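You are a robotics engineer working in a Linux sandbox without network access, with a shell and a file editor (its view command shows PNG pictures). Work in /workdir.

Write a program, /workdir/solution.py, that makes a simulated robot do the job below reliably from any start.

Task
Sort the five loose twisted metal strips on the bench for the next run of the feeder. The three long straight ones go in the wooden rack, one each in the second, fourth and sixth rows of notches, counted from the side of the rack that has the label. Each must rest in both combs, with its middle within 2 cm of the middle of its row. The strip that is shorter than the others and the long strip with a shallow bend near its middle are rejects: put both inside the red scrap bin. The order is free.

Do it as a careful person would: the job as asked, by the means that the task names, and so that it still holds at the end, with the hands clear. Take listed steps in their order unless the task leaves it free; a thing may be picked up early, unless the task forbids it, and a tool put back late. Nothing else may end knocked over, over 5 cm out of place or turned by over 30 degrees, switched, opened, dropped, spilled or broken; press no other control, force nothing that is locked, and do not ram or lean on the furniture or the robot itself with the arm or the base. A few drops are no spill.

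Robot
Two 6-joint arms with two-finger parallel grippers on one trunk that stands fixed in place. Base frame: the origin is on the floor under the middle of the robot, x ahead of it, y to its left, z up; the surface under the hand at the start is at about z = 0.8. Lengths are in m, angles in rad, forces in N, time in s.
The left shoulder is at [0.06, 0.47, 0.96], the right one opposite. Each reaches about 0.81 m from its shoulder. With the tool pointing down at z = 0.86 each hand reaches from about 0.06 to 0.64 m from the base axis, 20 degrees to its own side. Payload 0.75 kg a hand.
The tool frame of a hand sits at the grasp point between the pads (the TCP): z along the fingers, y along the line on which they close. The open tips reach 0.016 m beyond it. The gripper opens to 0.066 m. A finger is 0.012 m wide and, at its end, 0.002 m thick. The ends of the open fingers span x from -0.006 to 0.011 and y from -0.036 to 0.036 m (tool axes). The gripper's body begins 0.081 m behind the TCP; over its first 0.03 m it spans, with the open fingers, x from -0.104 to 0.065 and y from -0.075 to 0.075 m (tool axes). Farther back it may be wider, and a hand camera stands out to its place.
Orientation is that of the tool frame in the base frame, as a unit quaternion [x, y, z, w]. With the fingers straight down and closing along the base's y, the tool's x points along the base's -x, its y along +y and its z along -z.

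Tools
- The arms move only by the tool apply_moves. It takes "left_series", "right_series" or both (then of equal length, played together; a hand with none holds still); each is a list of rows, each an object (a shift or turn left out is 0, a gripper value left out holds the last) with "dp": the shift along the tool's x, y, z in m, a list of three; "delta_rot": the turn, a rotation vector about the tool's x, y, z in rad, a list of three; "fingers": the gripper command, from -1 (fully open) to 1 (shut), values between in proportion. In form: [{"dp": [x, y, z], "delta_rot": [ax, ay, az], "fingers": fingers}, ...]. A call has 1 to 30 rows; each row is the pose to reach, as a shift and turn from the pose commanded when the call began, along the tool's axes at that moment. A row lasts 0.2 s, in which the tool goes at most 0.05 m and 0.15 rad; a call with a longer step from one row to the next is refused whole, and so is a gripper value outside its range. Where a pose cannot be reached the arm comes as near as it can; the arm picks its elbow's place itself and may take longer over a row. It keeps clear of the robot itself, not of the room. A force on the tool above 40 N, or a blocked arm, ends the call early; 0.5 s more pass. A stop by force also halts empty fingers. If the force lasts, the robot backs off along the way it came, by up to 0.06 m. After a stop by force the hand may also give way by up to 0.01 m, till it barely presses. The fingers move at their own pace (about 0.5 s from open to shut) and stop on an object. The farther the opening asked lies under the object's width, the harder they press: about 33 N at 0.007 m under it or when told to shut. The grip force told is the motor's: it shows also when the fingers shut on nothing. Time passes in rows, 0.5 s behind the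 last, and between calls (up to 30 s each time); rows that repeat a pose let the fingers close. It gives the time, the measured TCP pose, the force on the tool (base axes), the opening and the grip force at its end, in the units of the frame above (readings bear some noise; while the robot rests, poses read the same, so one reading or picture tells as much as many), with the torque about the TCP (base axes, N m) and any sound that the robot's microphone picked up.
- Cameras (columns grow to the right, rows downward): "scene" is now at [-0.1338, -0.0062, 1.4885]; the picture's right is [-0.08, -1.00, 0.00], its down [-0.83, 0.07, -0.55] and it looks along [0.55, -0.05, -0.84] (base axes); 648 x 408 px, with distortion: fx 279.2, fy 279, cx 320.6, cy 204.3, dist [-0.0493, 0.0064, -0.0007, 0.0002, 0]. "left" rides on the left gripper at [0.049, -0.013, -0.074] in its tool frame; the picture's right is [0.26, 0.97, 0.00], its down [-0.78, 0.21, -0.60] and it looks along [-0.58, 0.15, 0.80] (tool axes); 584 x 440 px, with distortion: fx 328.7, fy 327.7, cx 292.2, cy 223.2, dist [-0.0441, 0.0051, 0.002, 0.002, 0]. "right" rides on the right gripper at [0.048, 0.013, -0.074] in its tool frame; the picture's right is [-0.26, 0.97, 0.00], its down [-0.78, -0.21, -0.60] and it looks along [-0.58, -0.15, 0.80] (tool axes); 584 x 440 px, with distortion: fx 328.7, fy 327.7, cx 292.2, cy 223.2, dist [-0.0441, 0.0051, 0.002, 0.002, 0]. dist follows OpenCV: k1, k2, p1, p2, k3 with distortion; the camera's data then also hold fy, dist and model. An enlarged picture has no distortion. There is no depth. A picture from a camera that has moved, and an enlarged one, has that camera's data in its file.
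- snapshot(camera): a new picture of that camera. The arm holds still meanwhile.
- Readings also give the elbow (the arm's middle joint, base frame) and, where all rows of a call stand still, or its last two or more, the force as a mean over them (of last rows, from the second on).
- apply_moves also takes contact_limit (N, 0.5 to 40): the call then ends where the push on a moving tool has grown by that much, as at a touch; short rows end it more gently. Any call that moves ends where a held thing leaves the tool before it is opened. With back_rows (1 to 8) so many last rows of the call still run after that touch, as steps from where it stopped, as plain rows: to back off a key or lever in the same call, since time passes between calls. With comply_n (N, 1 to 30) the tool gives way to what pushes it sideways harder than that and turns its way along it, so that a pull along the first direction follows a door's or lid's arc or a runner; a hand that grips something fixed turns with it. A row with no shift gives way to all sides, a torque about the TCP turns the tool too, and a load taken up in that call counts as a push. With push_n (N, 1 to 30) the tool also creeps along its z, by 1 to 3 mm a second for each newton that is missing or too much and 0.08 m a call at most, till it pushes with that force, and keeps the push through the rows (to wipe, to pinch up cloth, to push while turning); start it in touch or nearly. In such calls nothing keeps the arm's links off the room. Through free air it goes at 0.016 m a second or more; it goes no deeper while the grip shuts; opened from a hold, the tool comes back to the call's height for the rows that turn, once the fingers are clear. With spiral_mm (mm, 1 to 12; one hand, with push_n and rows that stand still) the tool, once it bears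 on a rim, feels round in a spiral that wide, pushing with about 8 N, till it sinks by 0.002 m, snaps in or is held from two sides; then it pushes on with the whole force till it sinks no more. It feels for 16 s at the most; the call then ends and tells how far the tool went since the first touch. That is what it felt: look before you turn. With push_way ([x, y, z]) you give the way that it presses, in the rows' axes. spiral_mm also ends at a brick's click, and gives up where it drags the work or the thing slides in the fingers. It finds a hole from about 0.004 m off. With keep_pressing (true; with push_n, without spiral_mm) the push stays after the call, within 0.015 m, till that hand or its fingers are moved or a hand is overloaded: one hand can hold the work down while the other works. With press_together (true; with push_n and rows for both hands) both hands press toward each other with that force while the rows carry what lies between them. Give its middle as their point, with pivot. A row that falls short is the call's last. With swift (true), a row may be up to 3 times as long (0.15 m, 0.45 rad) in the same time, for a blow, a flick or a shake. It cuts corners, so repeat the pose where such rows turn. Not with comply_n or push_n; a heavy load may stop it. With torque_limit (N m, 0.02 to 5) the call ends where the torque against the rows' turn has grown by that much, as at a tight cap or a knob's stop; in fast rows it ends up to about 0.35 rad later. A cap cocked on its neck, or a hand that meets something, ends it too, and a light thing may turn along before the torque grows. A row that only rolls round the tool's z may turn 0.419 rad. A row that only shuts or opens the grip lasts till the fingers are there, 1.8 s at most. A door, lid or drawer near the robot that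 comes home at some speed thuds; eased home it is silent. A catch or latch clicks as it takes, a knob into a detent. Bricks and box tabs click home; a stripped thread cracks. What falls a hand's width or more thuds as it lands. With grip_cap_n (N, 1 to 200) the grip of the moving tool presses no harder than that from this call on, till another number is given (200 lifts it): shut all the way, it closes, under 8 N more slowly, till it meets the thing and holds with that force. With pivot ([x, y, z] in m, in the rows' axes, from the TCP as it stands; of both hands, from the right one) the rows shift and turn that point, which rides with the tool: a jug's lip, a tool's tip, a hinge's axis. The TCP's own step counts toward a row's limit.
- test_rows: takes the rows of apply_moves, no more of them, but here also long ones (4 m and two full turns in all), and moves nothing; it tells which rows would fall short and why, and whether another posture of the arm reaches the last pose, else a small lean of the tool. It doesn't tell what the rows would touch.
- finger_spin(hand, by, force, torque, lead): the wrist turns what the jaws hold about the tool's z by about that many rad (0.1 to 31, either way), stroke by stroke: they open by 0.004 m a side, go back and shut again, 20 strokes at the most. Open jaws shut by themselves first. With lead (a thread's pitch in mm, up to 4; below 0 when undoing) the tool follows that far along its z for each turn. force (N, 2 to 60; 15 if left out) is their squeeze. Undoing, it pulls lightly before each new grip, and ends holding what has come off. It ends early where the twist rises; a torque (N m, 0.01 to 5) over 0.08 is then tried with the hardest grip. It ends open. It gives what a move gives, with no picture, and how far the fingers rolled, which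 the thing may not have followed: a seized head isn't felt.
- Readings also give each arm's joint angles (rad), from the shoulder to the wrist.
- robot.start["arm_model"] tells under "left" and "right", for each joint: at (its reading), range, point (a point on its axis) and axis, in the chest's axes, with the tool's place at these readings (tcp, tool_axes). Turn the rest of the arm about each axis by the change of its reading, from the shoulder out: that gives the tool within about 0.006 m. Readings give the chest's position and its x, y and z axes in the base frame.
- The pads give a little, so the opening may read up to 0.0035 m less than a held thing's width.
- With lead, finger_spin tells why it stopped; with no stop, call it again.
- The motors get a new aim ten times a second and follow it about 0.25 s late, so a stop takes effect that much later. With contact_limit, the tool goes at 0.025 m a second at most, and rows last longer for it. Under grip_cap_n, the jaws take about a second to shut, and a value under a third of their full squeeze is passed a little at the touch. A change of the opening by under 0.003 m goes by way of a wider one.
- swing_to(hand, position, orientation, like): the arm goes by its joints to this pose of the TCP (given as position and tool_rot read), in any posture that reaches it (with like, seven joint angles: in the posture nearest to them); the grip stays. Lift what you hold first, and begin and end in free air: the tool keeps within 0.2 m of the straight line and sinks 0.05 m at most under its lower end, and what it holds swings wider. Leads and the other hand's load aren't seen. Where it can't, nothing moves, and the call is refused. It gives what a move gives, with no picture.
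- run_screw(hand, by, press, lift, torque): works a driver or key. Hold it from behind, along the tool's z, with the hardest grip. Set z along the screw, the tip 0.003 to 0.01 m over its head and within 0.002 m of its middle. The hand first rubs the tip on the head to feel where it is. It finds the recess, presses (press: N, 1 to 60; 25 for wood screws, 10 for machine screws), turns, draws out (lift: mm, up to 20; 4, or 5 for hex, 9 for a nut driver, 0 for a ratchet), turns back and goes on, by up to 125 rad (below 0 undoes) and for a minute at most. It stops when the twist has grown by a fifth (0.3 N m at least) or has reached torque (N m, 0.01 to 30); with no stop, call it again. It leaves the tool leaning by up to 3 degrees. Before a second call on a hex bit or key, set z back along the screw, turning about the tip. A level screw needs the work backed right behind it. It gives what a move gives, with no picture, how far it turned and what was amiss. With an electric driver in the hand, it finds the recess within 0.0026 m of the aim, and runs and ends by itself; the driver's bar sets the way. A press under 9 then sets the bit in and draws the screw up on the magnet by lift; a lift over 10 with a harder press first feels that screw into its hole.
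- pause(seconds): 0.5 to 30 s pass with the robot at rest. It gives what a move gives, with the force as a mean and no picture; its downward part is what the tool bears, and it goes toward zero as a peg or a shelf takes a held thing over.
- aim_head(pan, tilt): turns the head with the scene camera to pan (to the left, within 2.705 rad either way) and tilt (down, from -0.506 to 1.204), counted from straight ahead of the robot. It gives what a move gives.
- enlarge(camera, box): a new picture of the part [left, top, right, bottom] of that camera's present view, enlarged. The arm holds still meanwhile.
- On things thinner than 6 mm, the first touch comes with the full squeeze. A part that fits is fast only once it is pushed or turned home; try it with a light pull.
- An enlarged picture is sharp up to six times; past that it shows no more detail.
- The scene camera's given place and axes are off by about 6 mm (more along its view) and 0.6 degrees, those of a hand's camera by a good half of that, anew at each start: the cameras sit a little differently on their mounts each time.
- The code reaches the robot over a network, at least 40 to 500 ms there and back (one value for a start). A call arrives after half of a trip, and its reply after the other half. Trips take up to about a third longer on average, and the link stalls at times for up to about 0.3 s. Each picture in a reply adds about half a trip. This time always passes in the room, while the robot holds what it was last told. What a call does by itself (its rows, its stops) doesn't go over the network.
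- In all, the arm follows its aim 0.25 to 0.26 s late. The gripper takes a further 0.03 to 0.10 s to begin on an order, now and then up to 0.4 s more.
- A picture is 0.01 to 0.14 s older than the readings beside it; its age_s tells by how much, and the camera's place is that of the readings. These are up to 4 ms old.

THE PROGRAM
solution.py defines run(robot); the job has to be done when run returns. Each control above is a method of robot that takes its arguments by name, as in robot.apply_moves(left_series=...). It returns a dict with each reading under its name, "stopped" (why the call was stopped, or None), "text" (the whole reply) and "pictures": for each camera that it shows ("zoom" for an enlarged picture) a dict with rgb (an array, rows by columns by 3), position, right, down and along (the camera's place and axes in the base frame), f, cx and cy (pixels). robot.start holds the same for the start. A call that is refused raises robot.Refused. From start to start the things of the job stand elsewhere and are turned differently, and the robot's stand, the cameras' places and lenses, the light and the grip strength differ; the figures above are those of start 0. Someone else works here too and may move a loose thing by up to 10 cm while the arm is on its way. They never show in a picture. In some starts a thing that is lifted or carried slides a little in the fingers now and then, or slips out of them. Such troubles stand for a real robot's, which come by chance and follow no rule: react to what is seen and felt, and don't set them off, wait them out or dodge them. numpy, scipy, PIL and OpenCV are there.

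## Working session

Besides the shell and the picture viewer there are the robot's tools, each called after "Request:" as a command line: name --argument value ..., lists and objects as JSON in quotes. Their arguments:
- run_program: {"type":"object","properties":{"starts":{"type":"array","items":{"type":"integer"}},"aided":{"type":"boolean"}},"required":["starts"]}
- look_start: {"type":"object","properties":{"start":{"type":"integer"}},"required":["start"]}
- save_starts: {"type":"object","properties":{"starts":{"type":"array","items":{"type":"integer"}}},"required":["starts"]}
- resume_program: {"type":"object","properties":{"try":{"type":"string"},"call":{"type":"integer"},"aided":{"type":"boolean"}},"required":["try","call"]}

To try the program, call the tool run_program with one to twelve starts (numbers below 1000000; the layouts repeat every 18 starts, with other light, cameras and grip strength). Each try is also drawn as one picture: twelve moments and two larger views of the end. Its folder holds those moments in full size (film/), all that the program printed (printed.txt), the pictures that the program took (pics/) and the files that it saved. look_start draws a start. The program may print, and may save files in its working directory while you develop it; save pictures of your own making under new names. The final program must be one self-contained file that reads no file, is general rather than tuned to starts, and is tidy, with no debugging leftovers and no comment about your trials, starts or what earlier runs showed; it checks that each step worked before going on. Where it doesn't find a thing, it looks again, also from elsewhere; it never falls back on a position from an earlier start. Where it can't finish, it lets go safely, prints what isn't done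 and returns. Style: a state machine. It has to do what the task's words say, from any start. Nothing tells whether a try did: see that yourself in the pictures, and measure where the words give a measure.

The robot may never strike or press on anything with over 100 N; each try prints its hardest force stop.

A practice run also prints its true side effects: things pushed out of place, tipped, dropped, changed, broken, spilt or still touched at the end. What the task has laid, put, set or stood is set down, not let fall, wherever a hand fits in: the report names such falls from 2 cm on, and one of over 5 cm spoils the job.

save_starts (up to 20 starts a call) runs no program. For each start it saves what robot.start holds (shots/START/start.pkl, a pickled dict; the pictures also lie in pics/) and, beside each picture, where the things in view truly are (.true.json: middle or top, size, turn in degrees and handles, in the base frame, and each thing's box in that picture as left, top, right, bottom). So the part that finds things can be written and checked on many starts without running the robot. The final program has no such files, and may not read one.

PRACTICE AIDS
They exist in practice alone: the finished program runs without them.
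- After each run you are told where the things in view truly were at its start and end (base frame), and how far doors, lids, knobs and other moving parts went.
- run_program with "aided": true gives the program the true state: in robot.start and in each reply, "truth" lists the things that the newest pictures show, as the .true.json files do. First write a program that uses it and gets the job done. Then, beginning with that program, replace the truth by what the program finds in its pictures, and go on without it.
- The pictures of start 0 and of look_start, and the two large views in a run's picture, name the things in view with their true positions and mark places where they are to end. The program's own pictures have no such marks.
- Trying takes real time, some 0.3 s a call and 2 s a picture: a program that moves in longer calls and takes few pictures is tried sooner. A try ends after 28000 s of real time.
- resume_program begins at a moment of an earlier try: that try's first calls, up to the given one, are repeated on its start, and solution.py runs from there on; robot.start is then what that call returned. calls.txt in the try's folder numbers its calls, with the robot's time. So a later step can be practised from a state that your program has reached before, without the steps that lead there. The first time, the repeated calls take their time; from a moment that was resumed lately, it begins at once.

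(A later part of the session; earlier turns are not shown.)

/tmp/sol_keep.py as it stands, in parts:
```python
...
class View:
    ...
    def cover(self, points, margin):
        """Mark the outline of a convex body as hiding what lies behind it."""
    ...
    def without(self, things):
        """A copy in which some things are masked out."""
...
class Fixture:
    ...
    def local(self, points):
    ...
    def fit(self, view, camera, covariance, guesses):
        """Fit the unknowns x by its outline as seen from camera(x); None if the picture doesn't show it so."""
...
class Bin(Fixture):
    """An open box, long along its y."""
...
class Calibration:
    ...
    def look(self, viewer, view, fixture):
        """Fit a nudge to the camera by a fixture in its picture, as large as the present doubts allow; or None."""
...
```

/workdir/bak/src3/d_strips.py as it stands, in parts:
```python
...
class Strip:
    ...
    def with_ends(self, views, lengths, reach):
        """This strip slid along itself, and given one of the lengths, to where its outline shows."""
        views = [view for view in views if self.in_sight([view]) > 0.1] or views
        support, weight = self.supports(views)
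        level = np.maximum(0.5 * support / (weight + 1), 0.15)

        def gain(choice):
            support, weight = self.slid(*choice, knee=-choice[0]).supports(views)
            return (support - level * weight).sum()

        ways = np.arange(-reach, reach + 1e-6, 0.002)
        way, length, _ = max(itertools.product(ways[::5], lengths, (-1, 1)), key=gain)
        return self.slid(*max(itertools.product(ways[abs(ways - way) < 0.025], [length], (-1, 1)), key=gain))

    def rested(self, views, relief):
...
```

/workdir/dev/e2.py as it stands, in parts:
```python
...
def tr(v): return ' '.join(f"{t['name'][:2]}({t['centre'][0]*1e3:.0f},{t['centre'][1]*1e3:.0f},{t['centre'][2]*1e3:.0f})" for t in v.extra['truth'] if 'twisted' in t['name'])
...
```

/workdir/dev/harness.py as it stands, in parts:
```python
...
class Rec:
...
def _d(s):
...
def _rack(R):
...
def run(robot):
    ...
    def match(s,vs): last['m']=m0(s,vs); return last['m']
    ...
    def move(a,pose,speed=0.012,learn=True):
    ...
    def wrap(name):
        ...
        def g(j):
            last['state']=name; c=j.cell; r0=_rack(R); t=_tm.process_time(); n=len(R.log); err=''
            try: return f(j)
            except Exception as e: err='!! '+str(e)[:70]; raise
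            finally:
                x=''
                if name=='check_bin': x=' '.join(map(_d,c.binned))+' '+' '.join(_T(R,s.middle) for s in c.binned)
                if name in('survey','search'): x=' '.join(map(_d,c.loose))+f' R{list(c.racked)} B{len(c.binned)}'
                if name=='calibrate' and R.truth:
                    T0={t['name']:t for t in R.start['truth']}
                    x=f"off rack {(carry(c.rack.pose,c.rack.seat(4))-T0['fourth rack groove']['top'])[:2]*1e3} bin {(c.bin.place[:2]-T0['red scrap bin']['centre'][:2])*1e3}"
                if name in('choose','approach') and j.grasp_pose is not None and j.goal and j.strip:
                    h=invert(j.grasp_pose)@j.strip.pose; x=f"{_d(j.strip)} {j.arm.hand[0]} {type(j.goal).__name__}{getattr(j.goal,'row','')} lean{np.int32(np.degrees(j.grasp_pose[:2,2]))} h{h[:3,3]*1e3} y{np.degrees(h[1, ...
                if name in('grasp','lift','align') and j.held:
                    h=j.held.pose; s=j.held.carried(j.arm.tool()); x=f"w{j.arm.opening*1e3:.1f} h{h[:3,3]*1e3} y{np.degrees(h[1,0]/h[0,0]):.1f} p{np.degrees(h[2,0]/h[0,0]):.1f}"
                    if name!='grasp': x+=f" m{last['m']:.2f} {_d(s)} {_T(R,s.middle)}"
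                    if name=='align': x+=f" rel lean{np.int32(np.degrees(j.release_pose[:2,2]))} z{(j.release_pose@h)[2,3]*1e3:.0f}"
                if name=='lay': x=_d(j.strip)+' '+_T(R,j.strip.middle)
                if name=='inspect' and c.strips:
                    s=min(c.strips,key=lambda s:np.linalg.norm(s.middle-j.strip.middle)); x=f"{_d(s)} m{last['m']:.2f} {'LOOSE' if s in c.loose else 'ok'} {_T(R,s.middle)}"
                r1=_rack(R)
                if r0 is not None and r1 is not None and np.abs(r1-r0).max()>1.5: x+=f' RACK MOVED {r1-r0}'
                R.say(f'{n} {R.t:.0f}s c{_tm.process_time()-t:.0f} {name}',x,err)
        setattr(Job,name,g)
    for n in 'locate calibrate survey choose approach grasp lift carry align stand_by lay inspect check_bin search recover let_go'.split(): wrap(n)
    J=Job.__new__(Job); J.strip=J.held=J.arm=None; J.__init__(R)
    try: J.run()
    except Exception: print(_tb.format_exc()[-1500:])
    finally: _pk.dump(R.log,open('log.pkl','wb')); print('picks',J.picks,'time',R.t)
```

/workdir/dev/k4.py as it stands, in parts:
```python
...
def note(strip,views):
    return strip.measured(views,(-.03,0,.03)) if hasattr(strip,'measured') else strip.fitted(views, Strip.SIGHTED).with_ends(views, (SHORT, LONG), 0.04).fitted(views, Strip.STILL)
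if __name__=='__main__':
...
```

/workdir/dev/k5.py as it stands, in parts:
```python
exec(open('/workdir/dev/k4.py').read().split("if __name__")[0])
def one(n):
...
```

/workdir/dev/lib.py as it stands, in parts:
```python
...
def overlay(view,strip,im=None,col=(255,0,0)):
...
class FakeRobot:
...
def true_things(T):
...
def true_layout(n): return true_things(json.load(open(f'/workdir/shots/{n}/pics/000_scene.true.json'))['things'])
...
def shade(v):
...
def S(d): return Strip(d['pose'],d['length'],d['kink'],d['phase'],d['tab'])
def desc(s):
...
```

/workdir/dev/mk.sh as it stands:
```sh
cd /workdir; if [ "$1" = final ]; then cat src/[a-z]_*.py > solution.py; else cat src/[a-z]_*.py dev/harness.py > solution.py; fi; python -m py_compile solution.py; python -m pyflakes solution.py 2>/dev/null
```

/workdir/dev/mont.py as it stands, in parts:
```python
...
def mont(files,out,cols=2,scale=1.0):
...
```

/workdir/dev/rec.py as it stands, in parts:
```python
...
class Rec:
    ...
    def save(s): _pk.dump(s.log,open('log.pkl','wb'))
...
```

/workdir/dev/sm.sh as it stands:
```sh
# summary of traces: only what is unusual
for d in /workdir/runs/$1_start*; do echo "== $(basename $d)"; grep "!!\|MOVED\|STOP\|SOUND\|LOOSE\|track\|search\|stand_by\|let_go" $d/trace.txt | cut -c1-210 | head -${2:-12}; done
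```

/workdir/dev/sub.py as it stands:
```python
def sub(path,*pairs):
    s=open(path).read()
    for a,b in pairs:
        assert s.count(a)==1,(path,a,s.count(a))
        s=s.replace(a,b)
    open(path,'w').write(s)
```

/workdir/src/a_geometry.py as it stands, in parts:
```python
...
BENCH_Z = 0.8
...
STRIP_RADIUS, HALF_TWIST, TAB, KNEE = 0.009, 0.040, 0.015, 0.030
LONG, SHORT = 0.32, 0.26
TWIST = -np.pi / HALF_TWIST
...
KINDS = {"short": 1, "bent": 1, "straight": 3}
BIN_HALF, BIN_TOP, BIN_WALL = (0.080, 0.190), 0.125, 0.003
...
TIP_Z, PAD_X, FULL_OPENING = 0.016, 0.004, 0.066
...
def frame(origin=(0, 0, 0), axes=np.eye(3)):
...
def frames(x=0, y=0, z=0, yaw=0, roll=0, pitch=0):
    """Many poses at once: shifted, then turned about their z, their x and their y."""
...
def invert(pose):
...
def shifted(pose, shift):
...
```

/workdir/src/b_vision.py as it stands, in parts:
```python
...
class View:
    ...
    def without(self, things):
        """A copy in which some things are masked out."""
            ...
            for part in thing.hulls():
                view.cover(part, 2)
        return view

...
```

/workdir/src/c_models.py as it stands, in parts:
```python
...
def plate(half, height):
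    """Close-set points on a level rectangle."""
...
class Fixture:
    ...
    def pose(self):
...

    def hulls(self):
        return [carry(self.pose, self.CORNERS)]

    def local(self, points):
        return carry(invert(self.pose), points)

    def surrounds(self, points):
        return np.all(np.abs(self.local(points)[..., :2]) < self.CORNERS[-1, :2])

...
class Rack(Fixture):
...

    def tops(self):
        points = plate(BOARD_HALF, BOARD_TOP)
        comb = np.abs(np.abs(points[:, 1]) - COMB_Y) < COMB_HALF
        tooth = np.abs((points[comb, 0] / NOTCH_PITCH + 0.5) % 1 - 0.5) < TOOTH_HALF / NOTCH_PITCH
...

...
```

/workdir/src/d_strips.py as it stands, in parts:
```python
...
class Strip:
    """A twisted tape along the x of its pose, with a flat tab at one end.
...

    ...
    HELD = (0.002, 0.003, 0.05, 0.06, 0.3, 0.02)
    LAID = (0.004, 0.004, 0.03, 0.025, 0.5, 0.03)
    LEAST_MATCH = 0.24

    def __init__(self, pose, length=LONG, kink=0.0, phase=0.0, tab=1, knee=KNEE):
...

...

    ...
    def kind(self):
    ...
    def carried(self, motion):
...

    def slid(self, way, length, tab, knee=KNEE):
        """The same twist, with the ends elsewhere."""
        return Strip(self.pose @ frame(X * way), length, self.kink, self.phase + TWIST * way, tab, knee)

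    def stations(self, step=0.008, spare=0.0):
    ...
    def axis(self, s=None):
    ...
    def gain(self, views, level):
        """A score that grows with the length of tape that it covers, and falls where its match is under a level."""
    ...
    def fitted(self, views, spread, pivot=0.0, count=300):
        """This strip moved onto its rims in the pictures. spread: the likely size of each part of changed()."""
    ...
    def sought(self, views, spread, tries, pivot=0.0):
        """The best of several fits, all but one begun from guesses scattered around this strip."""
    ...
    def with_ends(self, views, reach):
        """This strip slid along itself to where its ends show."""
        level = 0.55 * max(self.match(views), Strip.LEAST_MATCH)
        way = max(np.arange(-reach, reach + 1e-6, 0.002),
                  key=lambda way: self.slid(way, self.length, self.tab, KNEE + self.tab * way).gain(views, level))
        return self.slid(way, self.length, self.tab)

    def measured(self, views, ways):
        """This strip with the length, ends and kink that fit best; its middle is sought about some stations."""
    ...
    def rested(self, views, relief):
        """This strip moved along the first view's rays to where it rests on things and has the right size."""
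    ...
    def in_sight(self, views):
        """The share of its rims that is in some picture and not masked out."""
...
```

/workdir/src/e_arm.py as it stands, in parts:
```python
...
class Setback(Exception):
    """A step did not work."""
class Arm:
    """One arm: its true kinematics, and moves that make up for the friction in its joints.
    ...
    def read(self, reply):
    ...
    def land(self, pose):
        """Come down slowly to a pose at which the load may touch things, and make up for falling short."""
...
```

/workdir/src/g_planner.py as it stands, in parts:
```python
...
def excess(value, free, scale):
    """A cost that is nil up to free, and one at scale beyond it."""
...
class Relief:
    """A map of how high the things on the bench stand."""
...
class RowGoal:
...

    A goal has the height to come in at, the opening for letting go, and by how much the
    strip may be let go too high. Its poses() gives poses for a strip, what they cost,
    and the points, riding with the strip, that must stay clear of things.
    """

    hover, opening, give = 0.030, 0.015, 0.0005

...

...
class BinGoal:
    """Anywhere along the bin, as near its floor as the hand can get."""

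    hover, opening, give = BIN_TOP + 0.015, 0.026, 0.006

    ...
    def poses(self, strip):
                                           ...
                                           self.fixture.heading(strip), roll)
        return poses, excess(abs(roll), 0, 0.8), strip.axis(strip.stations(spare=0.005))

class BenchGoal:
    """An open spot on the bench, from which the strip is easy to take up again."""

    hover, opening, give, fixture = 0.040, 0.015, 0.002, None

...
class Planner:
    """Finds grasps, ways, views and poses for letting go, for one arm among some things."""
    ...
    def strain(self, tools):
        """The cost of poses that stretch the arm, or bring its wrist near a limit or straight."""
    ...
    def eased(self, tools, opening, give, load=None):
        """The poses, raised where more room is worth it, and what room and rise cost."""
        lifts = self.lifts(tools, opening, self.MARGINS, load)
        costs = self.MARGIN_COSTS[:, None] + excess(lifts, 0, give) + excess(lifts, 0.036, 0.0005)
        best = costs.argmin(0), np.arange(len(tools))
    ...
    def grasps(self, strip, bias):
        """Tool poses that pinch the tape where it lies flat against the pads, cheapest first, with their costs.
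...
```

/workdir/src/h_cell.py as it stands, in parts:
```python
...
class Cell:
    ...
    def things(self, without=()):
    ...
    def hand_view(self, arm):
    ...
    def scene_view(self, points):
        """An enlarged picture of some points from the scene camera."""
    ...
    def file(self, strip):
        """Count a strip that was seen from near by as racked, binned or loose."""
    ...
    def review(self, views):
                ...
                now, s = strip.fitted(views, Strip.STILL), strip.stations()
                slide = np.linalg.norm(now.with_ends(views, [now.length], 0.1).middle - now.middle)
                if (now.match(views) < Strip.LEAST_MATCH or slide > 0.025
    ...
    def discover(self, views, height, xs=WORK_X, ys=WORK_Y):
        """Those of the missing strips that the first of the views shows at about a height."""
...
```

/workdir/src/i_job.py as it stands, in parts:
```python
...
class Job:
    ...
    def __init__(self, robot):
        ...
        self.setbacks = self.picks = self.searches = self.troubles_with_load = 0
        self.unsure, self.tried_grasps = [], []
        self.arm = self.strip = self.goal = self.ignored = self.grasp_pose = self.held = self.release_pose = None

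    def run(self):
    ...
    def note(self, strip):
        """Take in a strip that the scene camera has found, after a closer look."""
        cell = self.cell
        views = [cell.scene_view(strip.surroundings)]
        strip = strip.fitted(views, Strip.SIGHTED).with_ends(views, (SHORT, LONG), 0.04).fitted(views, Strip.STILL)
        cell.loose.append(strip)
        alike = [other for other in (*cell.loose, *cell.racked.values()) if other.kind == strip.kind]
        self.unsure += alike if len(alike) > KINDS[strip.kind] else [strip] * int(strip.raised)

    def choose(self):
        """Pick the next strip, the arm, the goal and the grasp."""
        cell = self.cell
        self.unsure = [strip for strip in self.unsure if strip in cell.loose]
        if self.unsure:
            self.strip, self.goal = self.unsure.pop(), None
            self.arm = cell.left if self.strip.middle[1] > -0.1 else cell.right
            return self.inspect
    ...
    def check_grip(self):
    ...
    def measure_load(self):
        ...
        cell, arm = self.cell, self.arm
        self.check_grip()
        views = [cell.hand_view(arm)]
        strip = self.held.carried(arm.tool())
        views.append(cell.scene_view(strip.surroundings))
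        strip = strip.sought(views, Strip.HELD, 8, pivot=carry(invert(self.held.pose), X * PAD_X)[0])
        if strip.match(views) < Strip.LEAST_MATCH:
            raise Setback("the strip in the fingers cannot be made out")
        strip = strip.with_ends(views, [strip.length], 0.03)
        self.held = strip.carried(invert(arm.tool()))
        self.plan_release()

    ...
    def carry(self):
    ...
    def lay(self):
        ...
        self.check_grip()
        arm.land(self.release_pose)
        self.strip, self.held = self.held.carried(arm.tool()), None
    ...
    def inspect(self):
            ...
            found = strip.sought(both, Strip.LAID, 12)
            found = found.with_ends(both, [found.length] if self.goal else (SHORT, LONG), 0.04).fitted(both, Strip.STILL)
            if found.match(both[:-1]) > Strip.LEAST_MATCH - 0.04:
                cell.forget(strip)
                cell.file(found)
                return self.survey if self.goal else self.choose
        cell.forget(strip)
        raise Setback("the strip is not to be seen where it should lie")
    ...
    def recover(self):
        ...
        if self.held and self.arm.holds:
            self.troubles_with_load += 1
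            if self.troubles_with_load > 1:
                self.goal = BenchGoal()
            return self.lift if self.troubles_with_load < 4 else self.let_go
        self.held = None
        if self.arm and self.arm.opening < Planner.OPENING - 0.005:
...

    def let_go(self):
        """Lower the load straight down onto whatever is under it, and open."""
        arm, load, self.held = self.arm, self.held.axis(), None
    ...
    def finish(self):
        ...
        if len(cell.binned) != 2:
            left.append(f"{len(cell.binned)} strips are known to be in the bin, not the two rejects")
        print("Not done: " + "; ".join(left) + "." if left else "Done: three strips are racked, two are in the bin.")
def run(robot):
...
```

```bash
cd /workdir && python - <<'E'
import sys,re; sys.path.insert(0,'dev')
from sub import sub
sub('src/h_cell.py',("now.with_ends(views, [now.length], 0.1)","now.with_ends(views, 0.1)"))
sub('src/i_job.py',
('''        self.unsure, self.tried_grasps = [], []
''','''        self.inspected, self.tried_grasps = [], []
'''),
('''        """Take in a strip that the scene camera has found, after a closer look."""
        cell = self.cell
        views = [cell.scene_view(strip.surroundings)]
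        strip = strip.fitted(views, Strip.SIGHTED).with_ends(views, (SHORT, LONG), 0.04).fitted(views, Strip.STILL)
        cell.loose.append(strip)
        alike = [other for other in (*cell.loose, *cell.racked.values()) if other.kind == strip.kind]
        self.unsure += alike if len(alike) > KINDS[strip.kind] else [strip] * int(strip.raised)
''','''        """Take in a strip that the scene camera has found, after a closer look."""
        for _ in range(3):
            guess, strip = strip, strip.measured([self.cell.scene_view(strip.surroundings)], Strip.NEARBY)
            if np.linalg.norm(strip.middle - guess.middle) < 0.015:
                break
        self.cell.loose.append(strip)

    def doubtful(self):
        """The loose strips that need a look from near by: they lie on something, or there are too many of their kind."""
        kinds = [strip.kind for strip in (*self.cell.loose, *self.cell.racked.values())]
        return [strip for strip in self.cell.loose
                if strip not in self.inspected and (strip.raised or kinds.count(strip.kind) > KINDS[strip.kind])]
'''),
('''        self.unsure = [strip for strip in self.unsure if strip in cell.loose]
        if self.unsure:
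            self.strip, self.goal = self.unsure.pop(), None
''','''        for self.strip in self.doubtful():
            self.goal = None
'''),
('''        strip = strip.with_ends(views, [strip.length], 0.03)
''','''        strip = strip.with_ends(views, 0.03)
'''),
('''            found = found.with_ends(both, [found.length] if self.goal else (SHORT, LONG), 0.04).fitted(both, Strip.STILL)
''','''            found = (found.with_ends(both, 0.04).fitted(both, Strip.STILL) if self.goal
                     else found.measured(both, Strip.NEARBY))
'''),
('''                cell.file(found)
''','''                cell.file(found)
                self.inspected.append(found)
'''))
sub('src/d_strips.py',("    LEAST_MATCH = 0.24\n","    LEAST_MATCH, NEARBY = 0.24, (-0.035, 0, 0.035)\n"))
sub('dev/k4.py',("(-.03,0,.03)","Strip.NEARBY"))
E
cat dev/p1.py; cat > dev/k6.py <<'E'
exec(open('/workdir/dev/lib.py').read())
for n in map(int,sys.argv[1:]):
    R=FakeRobot(n); arm=Arm(R,'left'); rack,bn,strips=true_layout(n)
    bn.place[2]=(bn.place[2]+np.pi/2)%np.pi-np.pi/2
    s=[s for s in strips if s.kind=='bent'][0]; P=Planner(arm,[rack,bn]); goal=BinGoal(bn)
    G=P.grasps(s,lambda t:0)[:40]; print(n,bn.place)
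    best={}
    for tool,c in G:
        poses,costs,load=goal.poses(s); tools=poses@invert(s.level)@tool
        costs=costs+c+(P.strain(tools)+P.strain(frames(z=goal.hover)@tools))/2
        ok=costs<60; tools,costs,poses=tools[ok],costs[ok],poses[ok]
        if not len(tools): continue
        t2,more=P.eased(tools,goal.opening,goal.give,carry(invert(tool),load)); a=np.round(bn.local(poses[:,:3,3])[:,0]*1e3).astype(int)
        for k in set(a):
            i=np.where(a==k)[0]; j=i[np.argmin((costs+more)[i])]
            if k not in best or (costs+more)[j]<best[k][0]: best[k]=((costs+more)[j],(t2[j,2,3]-tools[j,2,3])*1e3,np.degrees(t2[j,0,2]))
    print(' '.join(f'{k}:c{v[0]:.0f}/l{v[1]:.0f}/{v[2]:.0f}' for k,v in sorted(best.items()) if k%8==4))
E
OMP_NUM_THREADS=1 python dev/k6.py 0 4 9 13 16
```

```text
exec(open('/workdir/dev/lib.py').read())
def plan(n,only='bin'):
    rb=FakeRobot(n); rack,bin_,S=true_layout(n); L=Arm(rb,'left'); R=Arm(rb,'right')
    rows=list(ROWS); o=[]
    for s in sorted(S,key=lambda s:(list(KINDS).index(s.kind),-s.middle[0])):
        if only=='bin' and s.kind=='straight': continue
        S.remove(s); t0=time.time()
        goal=RowGoal(rack,rows.pop(0)) if s.kind=='straight' else BinGoal(bin_)
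        P=Planner(R if s.kind=='straight' else L,[rack,bin_]+S)
        g=P.grasp(s,goal,lambda t:0)
        if g is None: o.append(f'{s.kind} none'); continue
        t,tc=P.release(s,g,goal); dt=time.time()-t0
        s2=s.carried(t@invert(g)); fall=s2.middle[2]-.812; low=s2.axis()[:,2].min()-.812
        m=lambda t,o:[int(1e3*a) for a,l in zip(P.MARGINS,P.lifts(t[None],o,P.MARGINS)[:,0]) if l<1e-4][:1]
        o.append(f"{s.kind[:2]} st{(s.middle-g[:3,3])@s.pose[:3,0]*1e3:4.0f} c{tc:3.0f} lean{np.int32(np.degrees(t[:2,2]))} m{m(t,goal.opening)} fall {fall*1e3:2.0f}/{low*1e3:2.0f} x{goal.fixture.local(s2.middle)[0]*1e3:3.0f} str{P.arm.stretch(frame(Z*goal.hover)@t):.2f}")
        if s.kind!='straight': s2=Strip(shifted(s2.level,Z*(.812-s2.middle[2])),s2.length,s2.kink)
        S.append(s2)
    print(n,' | '.join(o))
if __name__=='__main__':
    for n in map(int,sys.argv[2:]): plan(n,sys.argv[1])
0 [0.532 0.068 0.175]
-60:c7910/l80/-12 -52:c59/l10/-21 -44:c49/l25/-12 -36:c40/l18/-10 -28:c42/l24/-5 -20:c48/l29/1 -12:c48/l28/1 -4:c59/l35/6 4:c59/l35/6 12:c60/l35/6 20:c56/l32/6 28:c44/l26/11 36:c37/l19/18 44:c26/l16/23 52:c9266/l83/42 60:c23500/l112/39
4 [0.52 0.07 0.  ]
-60:c24419/l113/-18 -52:c5648/l73/-18 -44:c79/l22/38 -36:c73/l13/-16 -28:c49/l19/-7 -20:c44/l24/-1 -12:c49/l24/-1 -4:c51/l30/4 4:c54/l30/4 12:c61/l28/4 20:c63/l28/4 28:c53/l25/10 36:c55/l24/10 44:c36/l19/19 52:c28/l16/24 60:c41/l4/34
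9 [ 0.587  0.127 -0.279]
-60:c26868/l117/-11 -52:c237/l42/29 -44:c74/l23/41 -36:c98/l28/5 -28:c70/l36/15 -20:c221/l41/11 -12:c128/l37/4 -4:c135/l38/11 4:c401/l44/15 12:c664/l47/10 20:c1156/l52/16 28:c2295/l59/20 36:c1336/l53/18 44:c85/l22/14 52:c53/l11/23 60:c38/l16/24
13 [0.52 0.07 0.  ]
-60:c123/l38/43 -52:c65/l20/-22 -44:c52/l8/48 -36:c45/l22/-12 -28:c41/l26/-6 -20:c47/l31/-1 -12:c46/l30/-1 -4:c57/l31/3 4:c60/l36/5 12:c62/l36/5 20:c53/l31/5 28:c38/l25/10 36:c34/l19/16 44:c26/l16/21 52:c17684/l102/37 60:c24395/l113/46
16 [0.57 0.07 0.  ]
-60:c59/l12/44 -52:c84/l35/41 -44:c43/l20/43 -36:c83/l32/-1 -28:c73/l34/14 -20:c77/l36/5 -12:c77/l37/5 -4:c86/l37/5 4:c101/l38/5 12:c116/l38/5 20:c131/l38/8 28:c84/l33/12 36:c72/l29/17 44:c49/l16/21 52:c13541/l94/40 60:c24396/l113/43
```

```bash
cd /workdir && sed -i 's/s2.length,s2.kink)/s2.length,s2.kink,0,s2.tab)/' dev/p1.py && export OMP_NUM_THREADS=1 && python dev/p1.py bin 0 1 2 3 4 5 6 7 8 9 10 11 12 13 14 15 16 17 > /tmp/a.txt; python - <<'E'
import sys,re; sys.path.insert(0,'dev')
from sub import sub
sub('src/g_planner.py',("costs = self.MARGIN_COSTS[:, None] + excess(lifts, 0, give) + excess(lifts, 0.036, 0.0005)",
"costs = (self.MARGIN_COSTS[:, None] + excess(lifts, 0, give) + np.clip((lifts - 0.012) / 0.0004, 0, 15)\n                 + excess(lifts, 0.036, 0.0005))"),
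("return poses, excess(abs(roll), 0, 0.8), strip.axis(strip.stations(spare=0.005))","costs = excess(abs(roll), 0, 0.8) + excess(abs(aside), 0.06, -0.008).clip(0, 4)\n        return poses, costs, strip.axis(strip.stations(spare=0.005))"))
E
python dev/p1.py bin 0 1 2 3 4 5 6 7 8 9 10 11 12 13 14 15 16 17 > /tmp/b.txt; paste -d'\n' /tmp/a.txt /tmp/b.txt | sed 's/ st *-*[0-9]*//g; s/ str0.[0-9]*//g; s/  */ /g'
```

```text
0 sh c 7 lean[27 4] m[8] fall 10/10 x-56r0.56 | be c 18 lean[ 22 -10] m[6] fall 19/19 x-44r0.57
0 sh c 8 lean[27 4] m[8] fall 10/10 x-56r0.56 | be c 31 lean[ 22 -10] m[6] fall 19/19 x-44r0.57
1 sh c 6 lean[27 4] m[8] fall 10/10 x-56r0.54 | be c 18 lean[19 3] m[6] fall 19/17 x-44r0.57
1 sh c 7 lean[27 4] m[8] fall 10/10 x-56r0.54 | be c 39 lean[46 10] m[4] fall 11/11 x 44r0.55
2 sh c 8 lean[22 2] m[8] fall 15/15 x-48r0.52 | be c 11 lean[18 1] m[8] fall 18/18 x-44r0.56
2 sh c 10 lean[22 2] m[8] fall 15/15 x-48r0.52 | be c 14 lean[-22 -2] m[8] fall 12/ 0 x 52r0.57
3 sh c 16 lean[27 0] m[6] fall 4/ 4 x 52r0.57 | be c 40 lean[43 0] m[4] fall 23/23 x-44r0.55
3 sh c 17 lean[27 0] m[6] fall 4/ 4 x 52r0.57 | be c 59 lean[43 0] m[4] fall 23/23 x-44r0.55
4 sh c 10 lean[22 0] m[8] fall 15/15 x 48r0.57 | be c 13 lean[ 23 -13] m[8] fall 20/18 x 52r0.57
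4 sh c 11 lean[27 0] m[6] fall 4/ 4 x 52r0.55 | be c 25 lean[ 23 -13] m[8] fall 20/18 x 52r0.57
5 sh c 11 lean[27 0] m[8] fall 10/10 x-56r0.57 | be c 17 lean[ 22 -13] m[6] fall 18/18 x-44r0.56
5 sh c 11 lean[27 0] m[8] fall 10/10 x-56r0.57 | be c 26 lean[ 22 -13] m[6] fall 18/18 x-48r0.56
6 sh c 10 lean[22 0] m[8] fall 15/15 x 48r0.57 | be c 11 lean[16 0] m[8] fall 18/18 x 44r0.56
6 sh c 11 lean[27 0] m[6] fall 4/ 4 x 52r0.55 | be c 23 lean[16 0] m[8] fall 18/18 x 44r0.56
7 sh c 11 lean[27 0] m[6] fall 4/ 4 x 52r0.56 | be c 16 lean[ 24 -13] m[8] fall 21/18 x 52r0.57
7 sh c 12 lean[27 0] m[6] fall 4/ 4 x 52r0.56 | be c 32 lean[ 24 -13] m[8] fall 21/18 x 52r0.57
8 sh c 8 lean[22 0] m[8] fall 15/15 x 48r0.54 | be c 11 lean[16 0] m[8] fall 18/18 x 44r0.56
8 sh c 11 lean[27 0] m[6] fall 4/ 4 x 52r0.52 | be c 17 lean[-20 0] m[8] fall 13/ 3 x-48r0.58
9 sh c 19 lean[ 24 -21] m[8] fall 13/13 x-56r0.58 | be c 38 lean[ 24 -21] m[8] fall 26/18 x-60r0.59
9 sh c 20 lean[ 24 -21] m[8] fall 13/13 x-56r0.58 | be c 53 lean[ 24 -21] m[8] fall 26/18 x-60r0.59
10 sh c 12 lean[27 0] m[6] fall 4/ 4 x 52r0.57 | be c 20 lean[ 17 -14] m[8] fall 25/25 x 40r0.58
10 sh c 13 lean[27 0] m[6] fall 4/ 4 x 52r0.57 | be c 39 lean[ 17 -14] m[6] fall 21/21 x 40r0.58
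11 sh c 8 lean[22 0] m[8] fall 12/12 x 48r0.56 | be c 15 lean[23 0] m[8] fall 21/18 x 52r0.57
11 sh c 10 lean[27 0] m[8] fall 10/10 x 56r0.57 | be c 18 lean[-19 -13] m[8] fall 15/15 x-44r0.58
12 sh c 8 lean[27 0] m[8] fall 10/10 x-56r0.57 | be c 12 lean[18 0] m[8] fall 18/18 x-44r0.57
12 sh c 8 lean[27 0] m[8] fall 10/10 x-56r0.57 | be c 23 lean[18 0] m[8] fall 18/18 x-44r0.57
13 sh c 11 lean[27 0] m[6] fall 4/ 4 x 52r0.56 | be c 18 lean[ 20 -14] m[6] fall 19/19 x 44r0.57
13 sh c 12 lean[27 0] m[6] fall 4/ 4 x 52r0.56 | be c 31 lean[ 20 -14] m[6] fall 19/19 x 44r0.57
14 sh c 10 lean[22 0] m[8] fall 15/15 x 48r0.57 | be c 12 lean[16 0] m[8] fall 18/18 x 40r0.56
14 sh c 11 lean[27 0] m[6] fall 4/ 4 x 52r0.55 | be c 23 lean[16 0] m[8] fall 18/18 x 40r0.56
15 sh c 9 lean[22 0] m[8] fall 15/15 x-48r0.55 | be c 12 lean[18 0] m[8] fall 18/18 x-44r0.57
15 sh c 11 lean[27 0] m[6] fall 4/ 4 x-52r0.53 | be c 23 lean[18 0] m[8] fall 18/18 x-44r0.57
16 sh c 16 lean[27 0] m[6] fall 4/ 4 x 52r0.57 | be c 40 lean[43 0] m[4] fall 23/23 x-44r0.55
16 sh c 17 lean[27 0] m[6] fall 4/ 4 x 52r0.57 | be c 35 lean[ 44 -12] m[4] fall 15/15 x-60r0.56
17 sh c 11 lean[ 28 -13] m[8] fall 17/17 x 56r0.56 | be c 15 lean[ 27 -10] m[8] fall 21/18 x 60r0.57
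17 sh c 13 lean[ 28 -13] m[6] fall 12/12 x 52r0.55 | be c 30 lean[ 27 -10] m[8] fall 21/18 x 60r0.57
```

```bash
cd /workdir && cp bak/src3/g_planner.py src/g_planner.py && python - <<'E'
import sys,re; sys.path.insert(0,'dev')
from sub import sub
sub('src/g_planner.py',
('''    A goal has the height to come in at, the opening for letting go, and by how much the
    strip may be let go too high. Its poses() gives poses for a strip, what they cost,
    and the points, riding with the strip, that must stay clear of things.
''','''    A goal has the height to come in at, the opening for letting go, by how much the strip may be
    let go too high, and how much of the planned room the hand uses up at the end. Its poses() gives
    poses for a strip, what they cost, and the points, riding with the strip, that must stay clear.
'''),
("hover, opening, give = 0.030, 0.015, 0.0005","hover, opening, give, sink = 0.030, 0.015, 0.0005, 0"),
("hover, opening, give = BIN_TOP + 0.015, 0.026, 0.006","hover, opening, give, sink = BIN_TOP + 0.015, 0.026, 0.006, 0.003"),
("hover, opening, give, fixture = 0.040, 0.015, 0.002, None","hover, opening, give, sink, fixture = 0.040, 0.015, 0.002, 0.001, None"))
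sub('src/i_job.py',("arm.land(self.release_pose)","arm.land(shifted(self.release_pose, -Z * goal.sink))"),
('''            left.append(f"{len(cell.binned)} strips are known to be in the bin, not the two rejects")''',
'''            left.append(f"the count of strips seen in the bin is {len(cell.binned)}, not 2")'''))
sub('dev/harness.py',
('''                r1=_rack(R)
''','''                if name in('lift','align') and j.held and not err:
                    T=[t for t in R.truth or [] if 'twisted' in t['name']]; s=j.held.carried(j.arm.tool())
                    if T and min(np.linalg.norm(t['centre']-s.middle) for t in T)>.014: x+=' OFF'
                if name in('calibrate','lay','check_bin','survey','grasp'):
                    b=[np.r_[np.array(t['centre'][:2])*1e3,t['yaw']] for t in R.truth or [] if t['name']=='red scrap bin']
                    if b:
                        if 'bin' in last and np.abs(b[0]-last['bin']).max()>2.5: x+=f" BIN MOVED {b[0]-last['bin']}"
                        last['bin']=b[0]
                r1=_rack(R)
'''))
sub('dev/sm.sh',('MOVED','MOVED\\|OFF'))
E
sh dev/mk.sh; cat > dev/k7.py <<'E'
# offline: bin views
exec(open('/workdir/dev/e2.py').read().split("if __name__")[0])
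def one(run):
  o=[]
  for v in views(run,['check_bin']):
    c=cell(v); t0=time.time(); F=c.discover([v],.815,(.44,.72),(-.14,.42))
    o.append(f"{run[9:]} "+' '.join(f'{desc(s).split(" y")[0]})m{s.match([v]):.2f}' for s in F)+f' {time.time()-t0:.0f}s | '+' '.join(t for t in tr(v).split() if t[0]!='t' and int(t[3:6])>440))
  return '\n'.join(o)
import multiprocessing as mp
for x in mp.Pool(2).imap(one,sys.argv[1:]): print(x,flush=True)
E
OMP_NUM_THREADS=1 python dev/k7.py 014_start101 014_start1010 014_start303 014_start505 014_start606 014_start1212 013_start60 014_start808
```

```text
101 sho(567,165,813)m0.50 8s | sh(572,165,813) be(502,185,872)
101 sho(567,165,813)m0.44 ben(499,135,813)m0.48 10s | sh(572,165,813) be(502,185,872)
1010 sho(571,259,813)m0.39 5s | sh(573,255,813)
1010 str(568,285,815)m0.39 sho(467,252,813)m0.35 17s | sh(572,255,813) be(478,215,813)
303 sho(576,184,812)m0.47 5s | sh(572,181,813)
303 sho(585,185,813)m0.48 ben(561,159,813)m0.50 9s | sh(582,182,813) be(566,155,813)
505 sho(562,134,813)m0.40 4s | sh(562,132,813)
505 ben(558,61,814)m0.42 sho(566,139,815)m0.34 8s | sh(565,135,813) be(552,60,824)
606 sho(590,192,813)m0.49 4s | sh(587,197,813)
606 str(567,141,813)m0.47 ben(584,158,813)m0.36 8s | sh(577,196,813) be(565,151,821)
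1212 sho(576,169,813)m0.51 5s | sh(573,163,813)
1212 ben(564,135,813)m0.45 sho(585,167,813)m0.38 10s | sh(579,162,813) be(566,129,818)
60 sho(576,180,813)m0.47 5s | sh(576,175,813)
60 str(563,151,813)m0.37 sho(580,139,815)m0.29 8s | sh(578,174,813) be(570,130,821)
60 ben(566,154,813)m0.43 sho(580,139,815)m0.36 7s | sh(578,174,813) be(570,130,821)
60 ben(564,134,813)m0.43 ben(578,170,815)m0.22 9s | sh(578,174,813) be(570,130,821)
808 sho(626,107,813)m0.46 6s | sh(627,110,813)
808 sho(636,106,813)m0.49 ben(612,80,813)m0.46 11s | sh(638,110,813) be(623,82,813)
```

```bash
cd /workdir && grep -n "hulls()" src/*.py && python - <<'E'
import sys,re; sys.path.insert(0,'dev')
from sub import sub
sub('src/c_models.py',
('''    def hulls(self):
        return [carry(self.pose, self.CORNERS)]

''',''),
('''    def tops(self):
        points = plate(BIN_HALF, BIN_WALL)
''','''    def hulls(self):
        """Its near wall, and its bottom with what may lie there."""
        whole = carry(self.pose, self.CORNERS)
        return [whole[:4] if self.pose[0, 0] > 0 else whole[4:], carry(self.pose, self.CORNERS * [1, 1, 0.35])]

    def tops(self):
        points = plate(BIN_HALF, BIN_WALL)
'''))
E
cat > dev/k8.py <<'E'
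exec(open('/workdir/dev/e2.py').read().split("if __name__")[0])
from PIL import Image
for run in sys.argv[1:]:
  V=[v for v in views(run,['survey']) if v.focal[0]<700]
  for k in (2,4,len(V)-2):
    pair=[v.without([v.bin]) for v in V[k:k+2]]; c=cell(pair[0]); t0=time.time()
    c.loose=[s for s in true_things(pair[0].extra['truth'])[2] if not c.bin.surrounds(s.middle)]; n=len(c.loose); c.loose=[Strip(s.pose,s.length) for s in c.loose]; o=[]
    for h in(.015,.07,.13):
      for vs in(pair,pair[::-1]):
        F=c.discover(vs,.8+h); c.loose+=F; o+=[f'{h}:{desc(s)}m{s.match(pair):.2f}' for s in F]
    print(run,k,o,round(time.time()-t0,1),'|',' '.join(t for t in tr(pair[0]).split() if t[0]!='t'))
    if run=='014_start101' and k==4:
        im=shade(pair[1])
        for s in c.loose[n:]: im=overlay(pair[1],s,im,(0,255,0))
        Image.fromarray(im).resize((1296,822)).save('/tmp/k8.png')
E
export OMP_NUM_THREADS=1; python dev/k8.py 014_start101 & python dev/k8.py 014_start505 014_start909; wait
```

```text
src/b_vision.py:66:            for part in thing.hulls():Traceback (most recent call last):
  File "/workdir/dev/k8.py", line 6, in <module>
    pair=[v.without([v.bin]) for v in V[k:k+2]]; c=cell(pair[0]); t0=time.time()
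                                                   ~~~~^^^^^^^^^
  File "<string>", line 3, in cell
AttributeError: 'View' object has no attribute 'rack'
Traceback (most recent call last):
  File "/workdir/dev/k8.py", line 6, in <module>
    pair=[v.without([v.bin]) for v in V[k:k+2]]; c=cell(pair[0]); t0=time.time()
                                                   ~~~~^^^^^^^^^
  File "<string>", line 3, in cell
AttributeError: 'View' object has no attribute 'rack'
```

View /tmp/k8.png

```text
The path /tmp/k8.png does not exist. Please provide a valid path.
```

```bash
cd /workdir && sed -i 's/c=cell(pair\[0\])/c=cell(V[k])/; s/pair\[0\].extra/V[k].extra/; s/tr(pair\[0\])/tr(V[k])/' dev/k8.py; export OMP_NUM_THREADS=1; python dev/k8.py 014_start101 & python dev/k8.py 014_start505 014_start909; wait
```

```text
014_start101 2 ['0.015:sho(222,196,815 y97.9 p-0 k0.0 t-1)m0.05'] 16.2 | sh(236,197,809) be(561,185,872)
014_start101 4 [] 26.4 | sh(572,165,813) be(502,185,872)
014_start101 10 [] 20.9 | sh(572,165,813) be(502,185,872)
014_start505 2 [] 36.1 | sh(562,132,813) be(379,120,809)
014_start505 4 [] 23.5 | sh(565,135,813) be(552,60,824)
014_start505 10 [] 15.3 | sh(565,135,813) be(552,60,824)
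014_start909 2 [] 18.0 | sh(651,151,813) be(406,89,809)
014_start909 4 [] 22.2 | sh(623,163,813) be(601,142,813)
014_start909 10 [] 19.6 | sh(623,163,813) be(601,142,813)
```

View /tmp/k8.png

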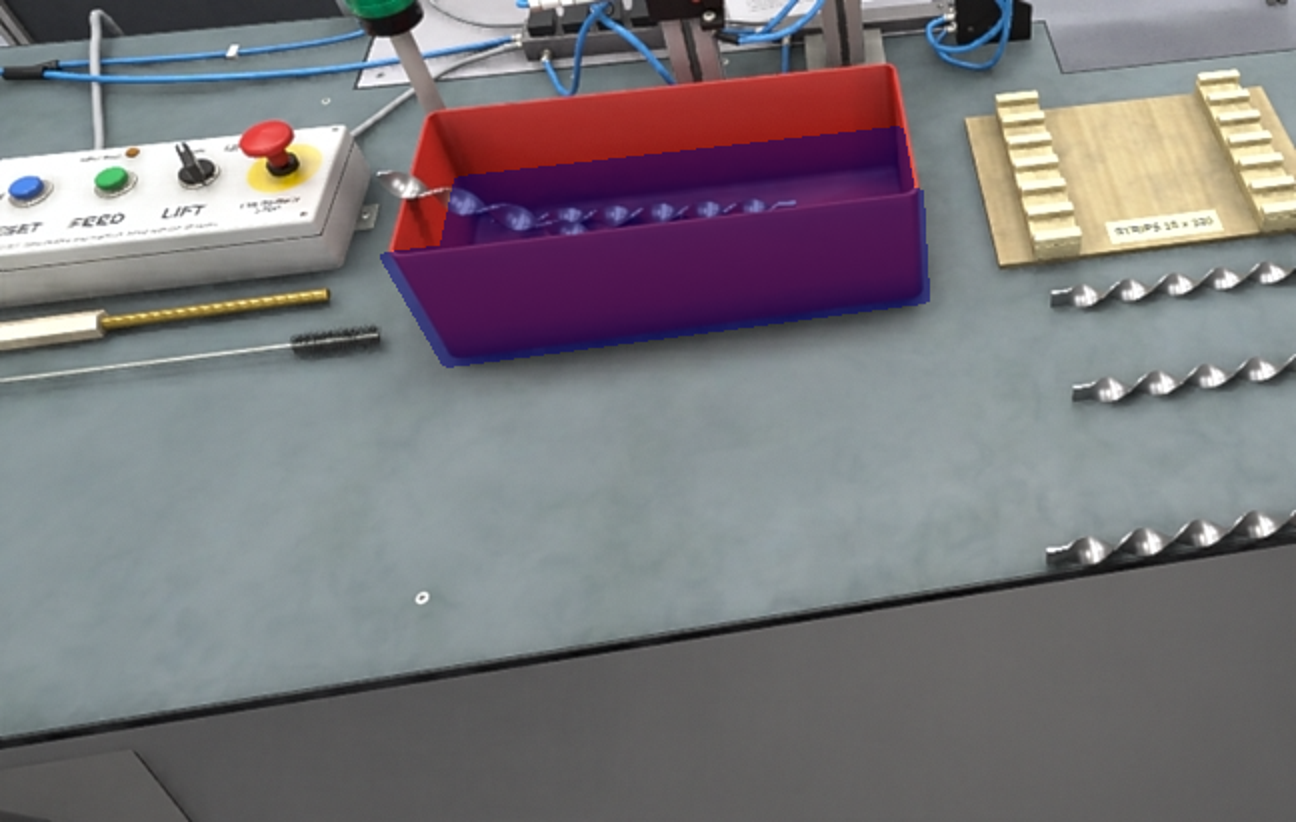

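```bash
cd /workdir && cat > dev/k9.py <<'E'
exec(open('/workdir/dev/e2.py').read().split("if __name__")[0])
from PIL import Image
V=views('014_start101'); H=[v for v in V if v.tag=='check_bin']; T=[v for v in V if v.tag=='survey' and v.focal[0]<700][5]
whole=carry(T.bin.pose,Bin.CORNERS); T.cover(whole[:4] if T.bin.pose[0,0]>0 else whole[4:],2)
v=H[1]; c=cell(v); F=c.discover([v],.815,(.44,.72),(-.14,.42)); s=F[1]; print(desc(s),s.in_sight([v]))
rel=Relief(c.things()+F[:1]); both=[v.without(F[:1]),T.without(F[:1])]
r=s.rested(both,rel); print(desc(r),r.match(both[:1]),r.match(both[1:]))
r=r.measured(both,[0]); print(desc(r),r.match(both[:1]),r.match(both[1:]))
ims=[overlay(w,r,overlay(w,s,shade(w),(0,255,0)),(255,255,0)) for w in (H[0],v,T)]
mont(ims,'/tmp/k9.png',3)
E
OMP_NUM_THREADS=1 python dev/k9.py
```

```text
ben(499,135,813 y81.2 p0 k-78.4 t-1) 0.6049382716049383
ben(499,135,813 y81.2 p0 k-78.4 t-1) 0.48189737449532083 0.0
ben(499,135,813 y81.3 p0 k-79.2 t-1) 0.4805996603510776 0.0
```

View /tmp/k9.png

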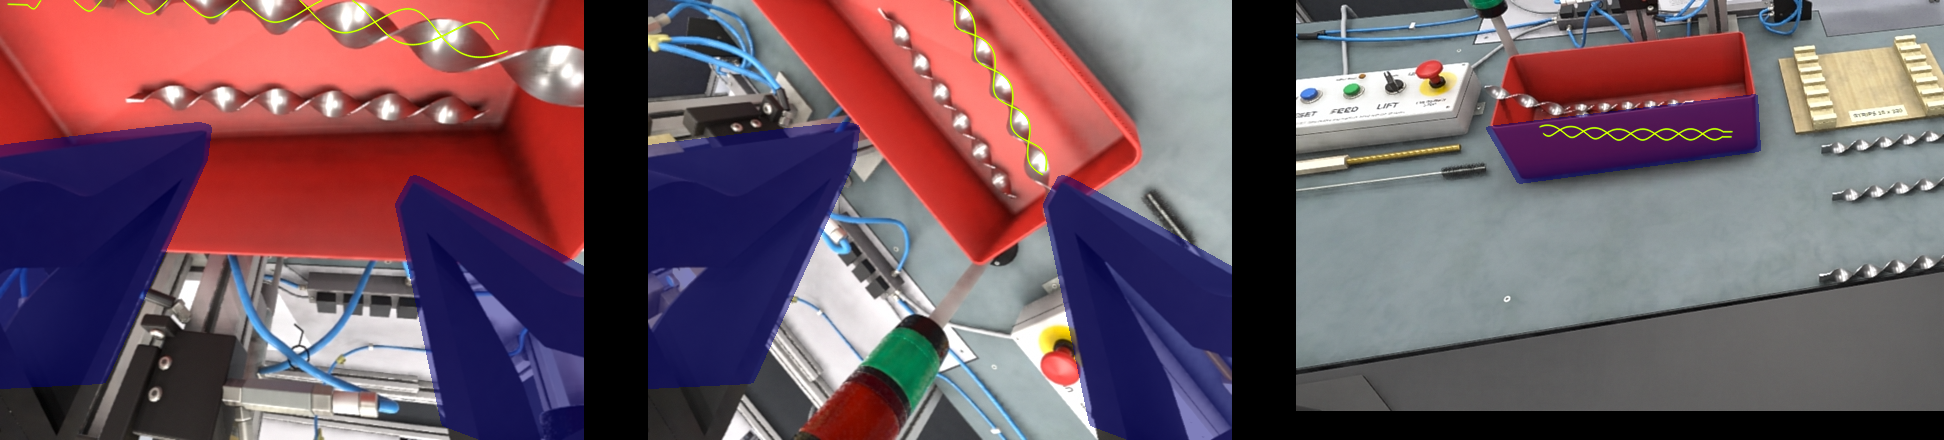

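```bash
cd /workdir && cp bak/src3/c_models.py src/c_models.py && cat > dev/k9.py <<'E'
exec(open('/workdir/dev/e2.py').read().split("if __name__")[0])
V=[v for v in views('014_start101',['lift']) if 158<v.index<172]
for k in range(0,len(V),2):
    vs=V[k:k+2]; h=S(vs[0].extra['held']); h.kink=0; s=h.carried(vs[0].extra['tool']); piv=carry(invert(h.pose),X*PAD_X)[0]
    for spread,n in((Strip.HELD,8),((.003,.005,.2,.1,.5,.02),24)):
        t0=time.time(); f=s.sought(vs,spread,n,piv); print(desc(f),f.match(vs[:1]),f.match(vs[1:]),time.time()-t0)
    print(tr(vs[0]))
mont([overlay(w,f,shade(w),(0,255,0)) for w in vs],'/tmp/k9.png',2)
E
OMP_NUM_THREADS=1 python dev/k9.py
```

```text
sho(570,172,885 y82.2 p7 k0.0 t-1) 0.43764010896564265 -0.08306801917066528 1.735581636428833
sho(577,174,870 y89.8 p25 k0.0 t-1) 0.5387593339992285 0.5561141776047844 4.066698789596558
tw(425,-325,809) tw(332,-322,809) tw(207,-275,809) sh(236,197,809) be(572,201,886)
sho(572,171,887 y84.5 p3 k0.0 t-1) 0.3287357992244347 -0.0002010776165286271 1.3696892261505127
sho(577,174,871 y91.4 p26 k0.0 t-1) 0.5363449609762261 0.5517152222280517 4.011733770370483
tw(425,-325,809) tw(332,-322,809) tw(207,-275,809) sh(236,197,809) be(573,201,887)
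sho(566,172,878 y75.5 p8 k0.0 t-1) 0.027445401609401246 0.2589018295728884 2.440208911895752
sho(578,174,871 y91.2 p25 k0.0 t-1) 0.5354984733072874 0.5622216052195865 3.6609697341918945
tw(425,-325,809) tw(332,-322,809) tw(207,-275,809) sh(236,197,809) be(573,200,888)
```

View /tmp/k9.png

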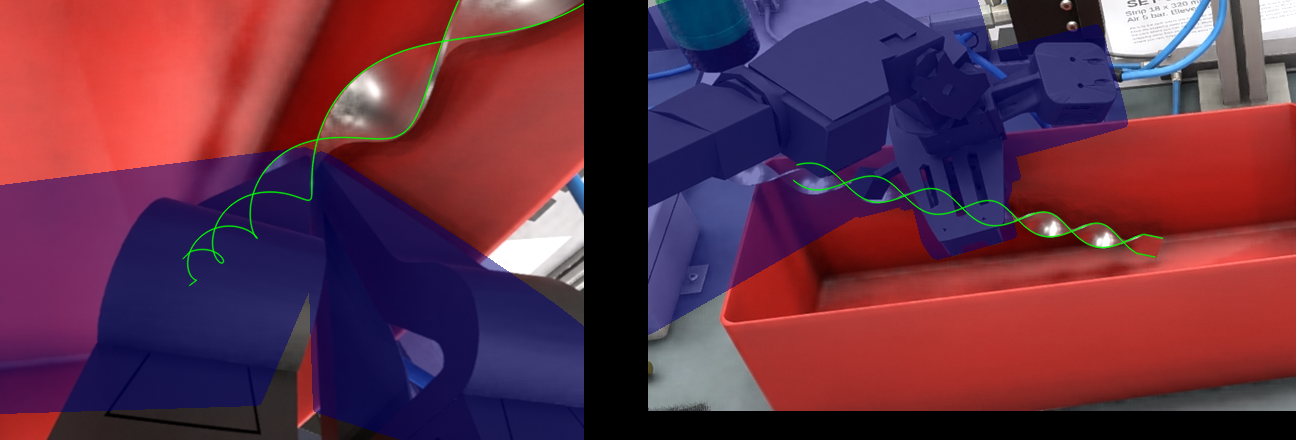

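```bash
cd /workdir && python - <<'E'
import sys,re; sys.path.insert(0,'dev')
from sub import sub
sub('src/b_vision.py',("view.cover(part, 2)","view.cover(part, 3)"))
sub('src/d_strips.py',
("    LAID = (","    SLIPPED = (0.003, 0.005, 0.2, 0.1, 0.5, 0.02)\n    LAID = ("),
("    LEAST_MATCH, NEARBY = 0.24, (-0.035, 0, 0.035)\n","    LEAST_MATCH, GOOD_MATCH, NEARBY = 0.24, 0.34, (-0.035, 0, 0.035)\n"),
('''        way = max(np.arange(-reach, reach + 1e-6, 0.002),
                  key=lambda way: self.slid(way, self.length, self.tab, KNEE + self.tab * way).gain(views, level))
        return self.slid(way, self.length, self.tab)
''','''        ways = np.arange(-reach, reach + 1e-6, 0.002)
        gains = [self.slid(way, KNEE + self.tab * way).gain(views, level) - abs(way) / 0.01 for way in ways]
        return self.slid(ways[np.argmax(gains)])
'''),
('''    def slid(self, way, length, tab, knee=KNEE):
        """The same twist, with the ends elsewhere."""
        return Strip(self.pose @ frame(X * way), length, self.kink, self.phase + TWIST * way, tab, knee)
''','''    def slid(self, way, knee=KNEE):
        """The same twist, with the ends farther along."""
        return Strip(self.pose @ frame(X * way), self.length, self.kink, self.phase + TWIST * way, self.tab, knee)
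'''))
sub('src/i_job.py',
('''        strip = strip.sought(views, Strip.HELD, 8, pivot=carry(invert(self.held.pose), X * PAD_X)[0])
        if strip.match(views) < Strip.LEAST_MATCH:
            raise Setback("the strip in the fingers cannot be made out")
        strip = strip.with_ends(views, 0.03)
        self.held = strip.carried(invert(arm.tool()))
''','''        pivot = carry(invert(self.held.pose), X * PAD_X)[0]
        found = strip.sought(views, Strip.HELD, 8, pivot)
        if min(found.match(views[:1]), found.match(views)) < Strip.GOOD_MATCH:
            found = max(found, strip.sought(views, Strip.SLIPPED, 24, pivot), key=lambda fit: fit.match(views))
        if found.match(views) < Strip.LEAST_MATCH:
            raise Setback("the strip in the fingers cannot be made out")
        self.held = found.with_ends(views, 0.03).carried(invert(arm.tool()))
'''),
('''        self.check_grip()
        arm.land(''','''        self.check_grip()
        views = [self.cell.hand_view(arm)]
        if self.held.carried(arm.tool()).fitted(views, Strip.STILL).match(views) < Strip.LEAST_MATCH:
            raise Setback("the strip has shifted in the fingers")
        arm.land('''),
('''            self.troubles_with_load += 1
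            if self.troubles_with_load > 1:
                self.goal = BenchGoal()
            return self.lift if self.troubles_with_load < 4 else self.let_go
''','''            self.troubles_with_load += 1
            if self.troubles_with_load > 2:
                self.goal = BenchGoal()
            return self.rise if self.troubles_with_load < 5 else self.let_go
'''),
('''    def let_go(self):
''','''    def rise(self):
        """Take the load up above everything, to see it anew."""
        tool = self.arm.tool()
        self.arm.move(shifted(tool, Z * max(BENCH_Z + BIN_TOP + 0.04 - tool[2, 3], 0.01)))
        return self.lift

    def let_go(self):
'''))
sub('dev/harness.py',("search recover let_go","search recover rise let_go"),
("if name=='lay': x=_d(j.strip)+' '","if name=='lay': x=_d(j.strip)+f\" m{last['m']:.2f} \""))
E
sh dev/mk.sh; grep -n "slid(" src/*.py
```

```text
src/d_strips.py:62:    def slid(self, way, knee=KNEE):
src/d_strips.py:155:        gains = [self.slid(way, KNEE + self.tab * way).gain(views, level) - abs(way) / 0.01 for way in ways]
src/d_strips.py:156:        return self.slid(ways[np.argmax(gains)])
```

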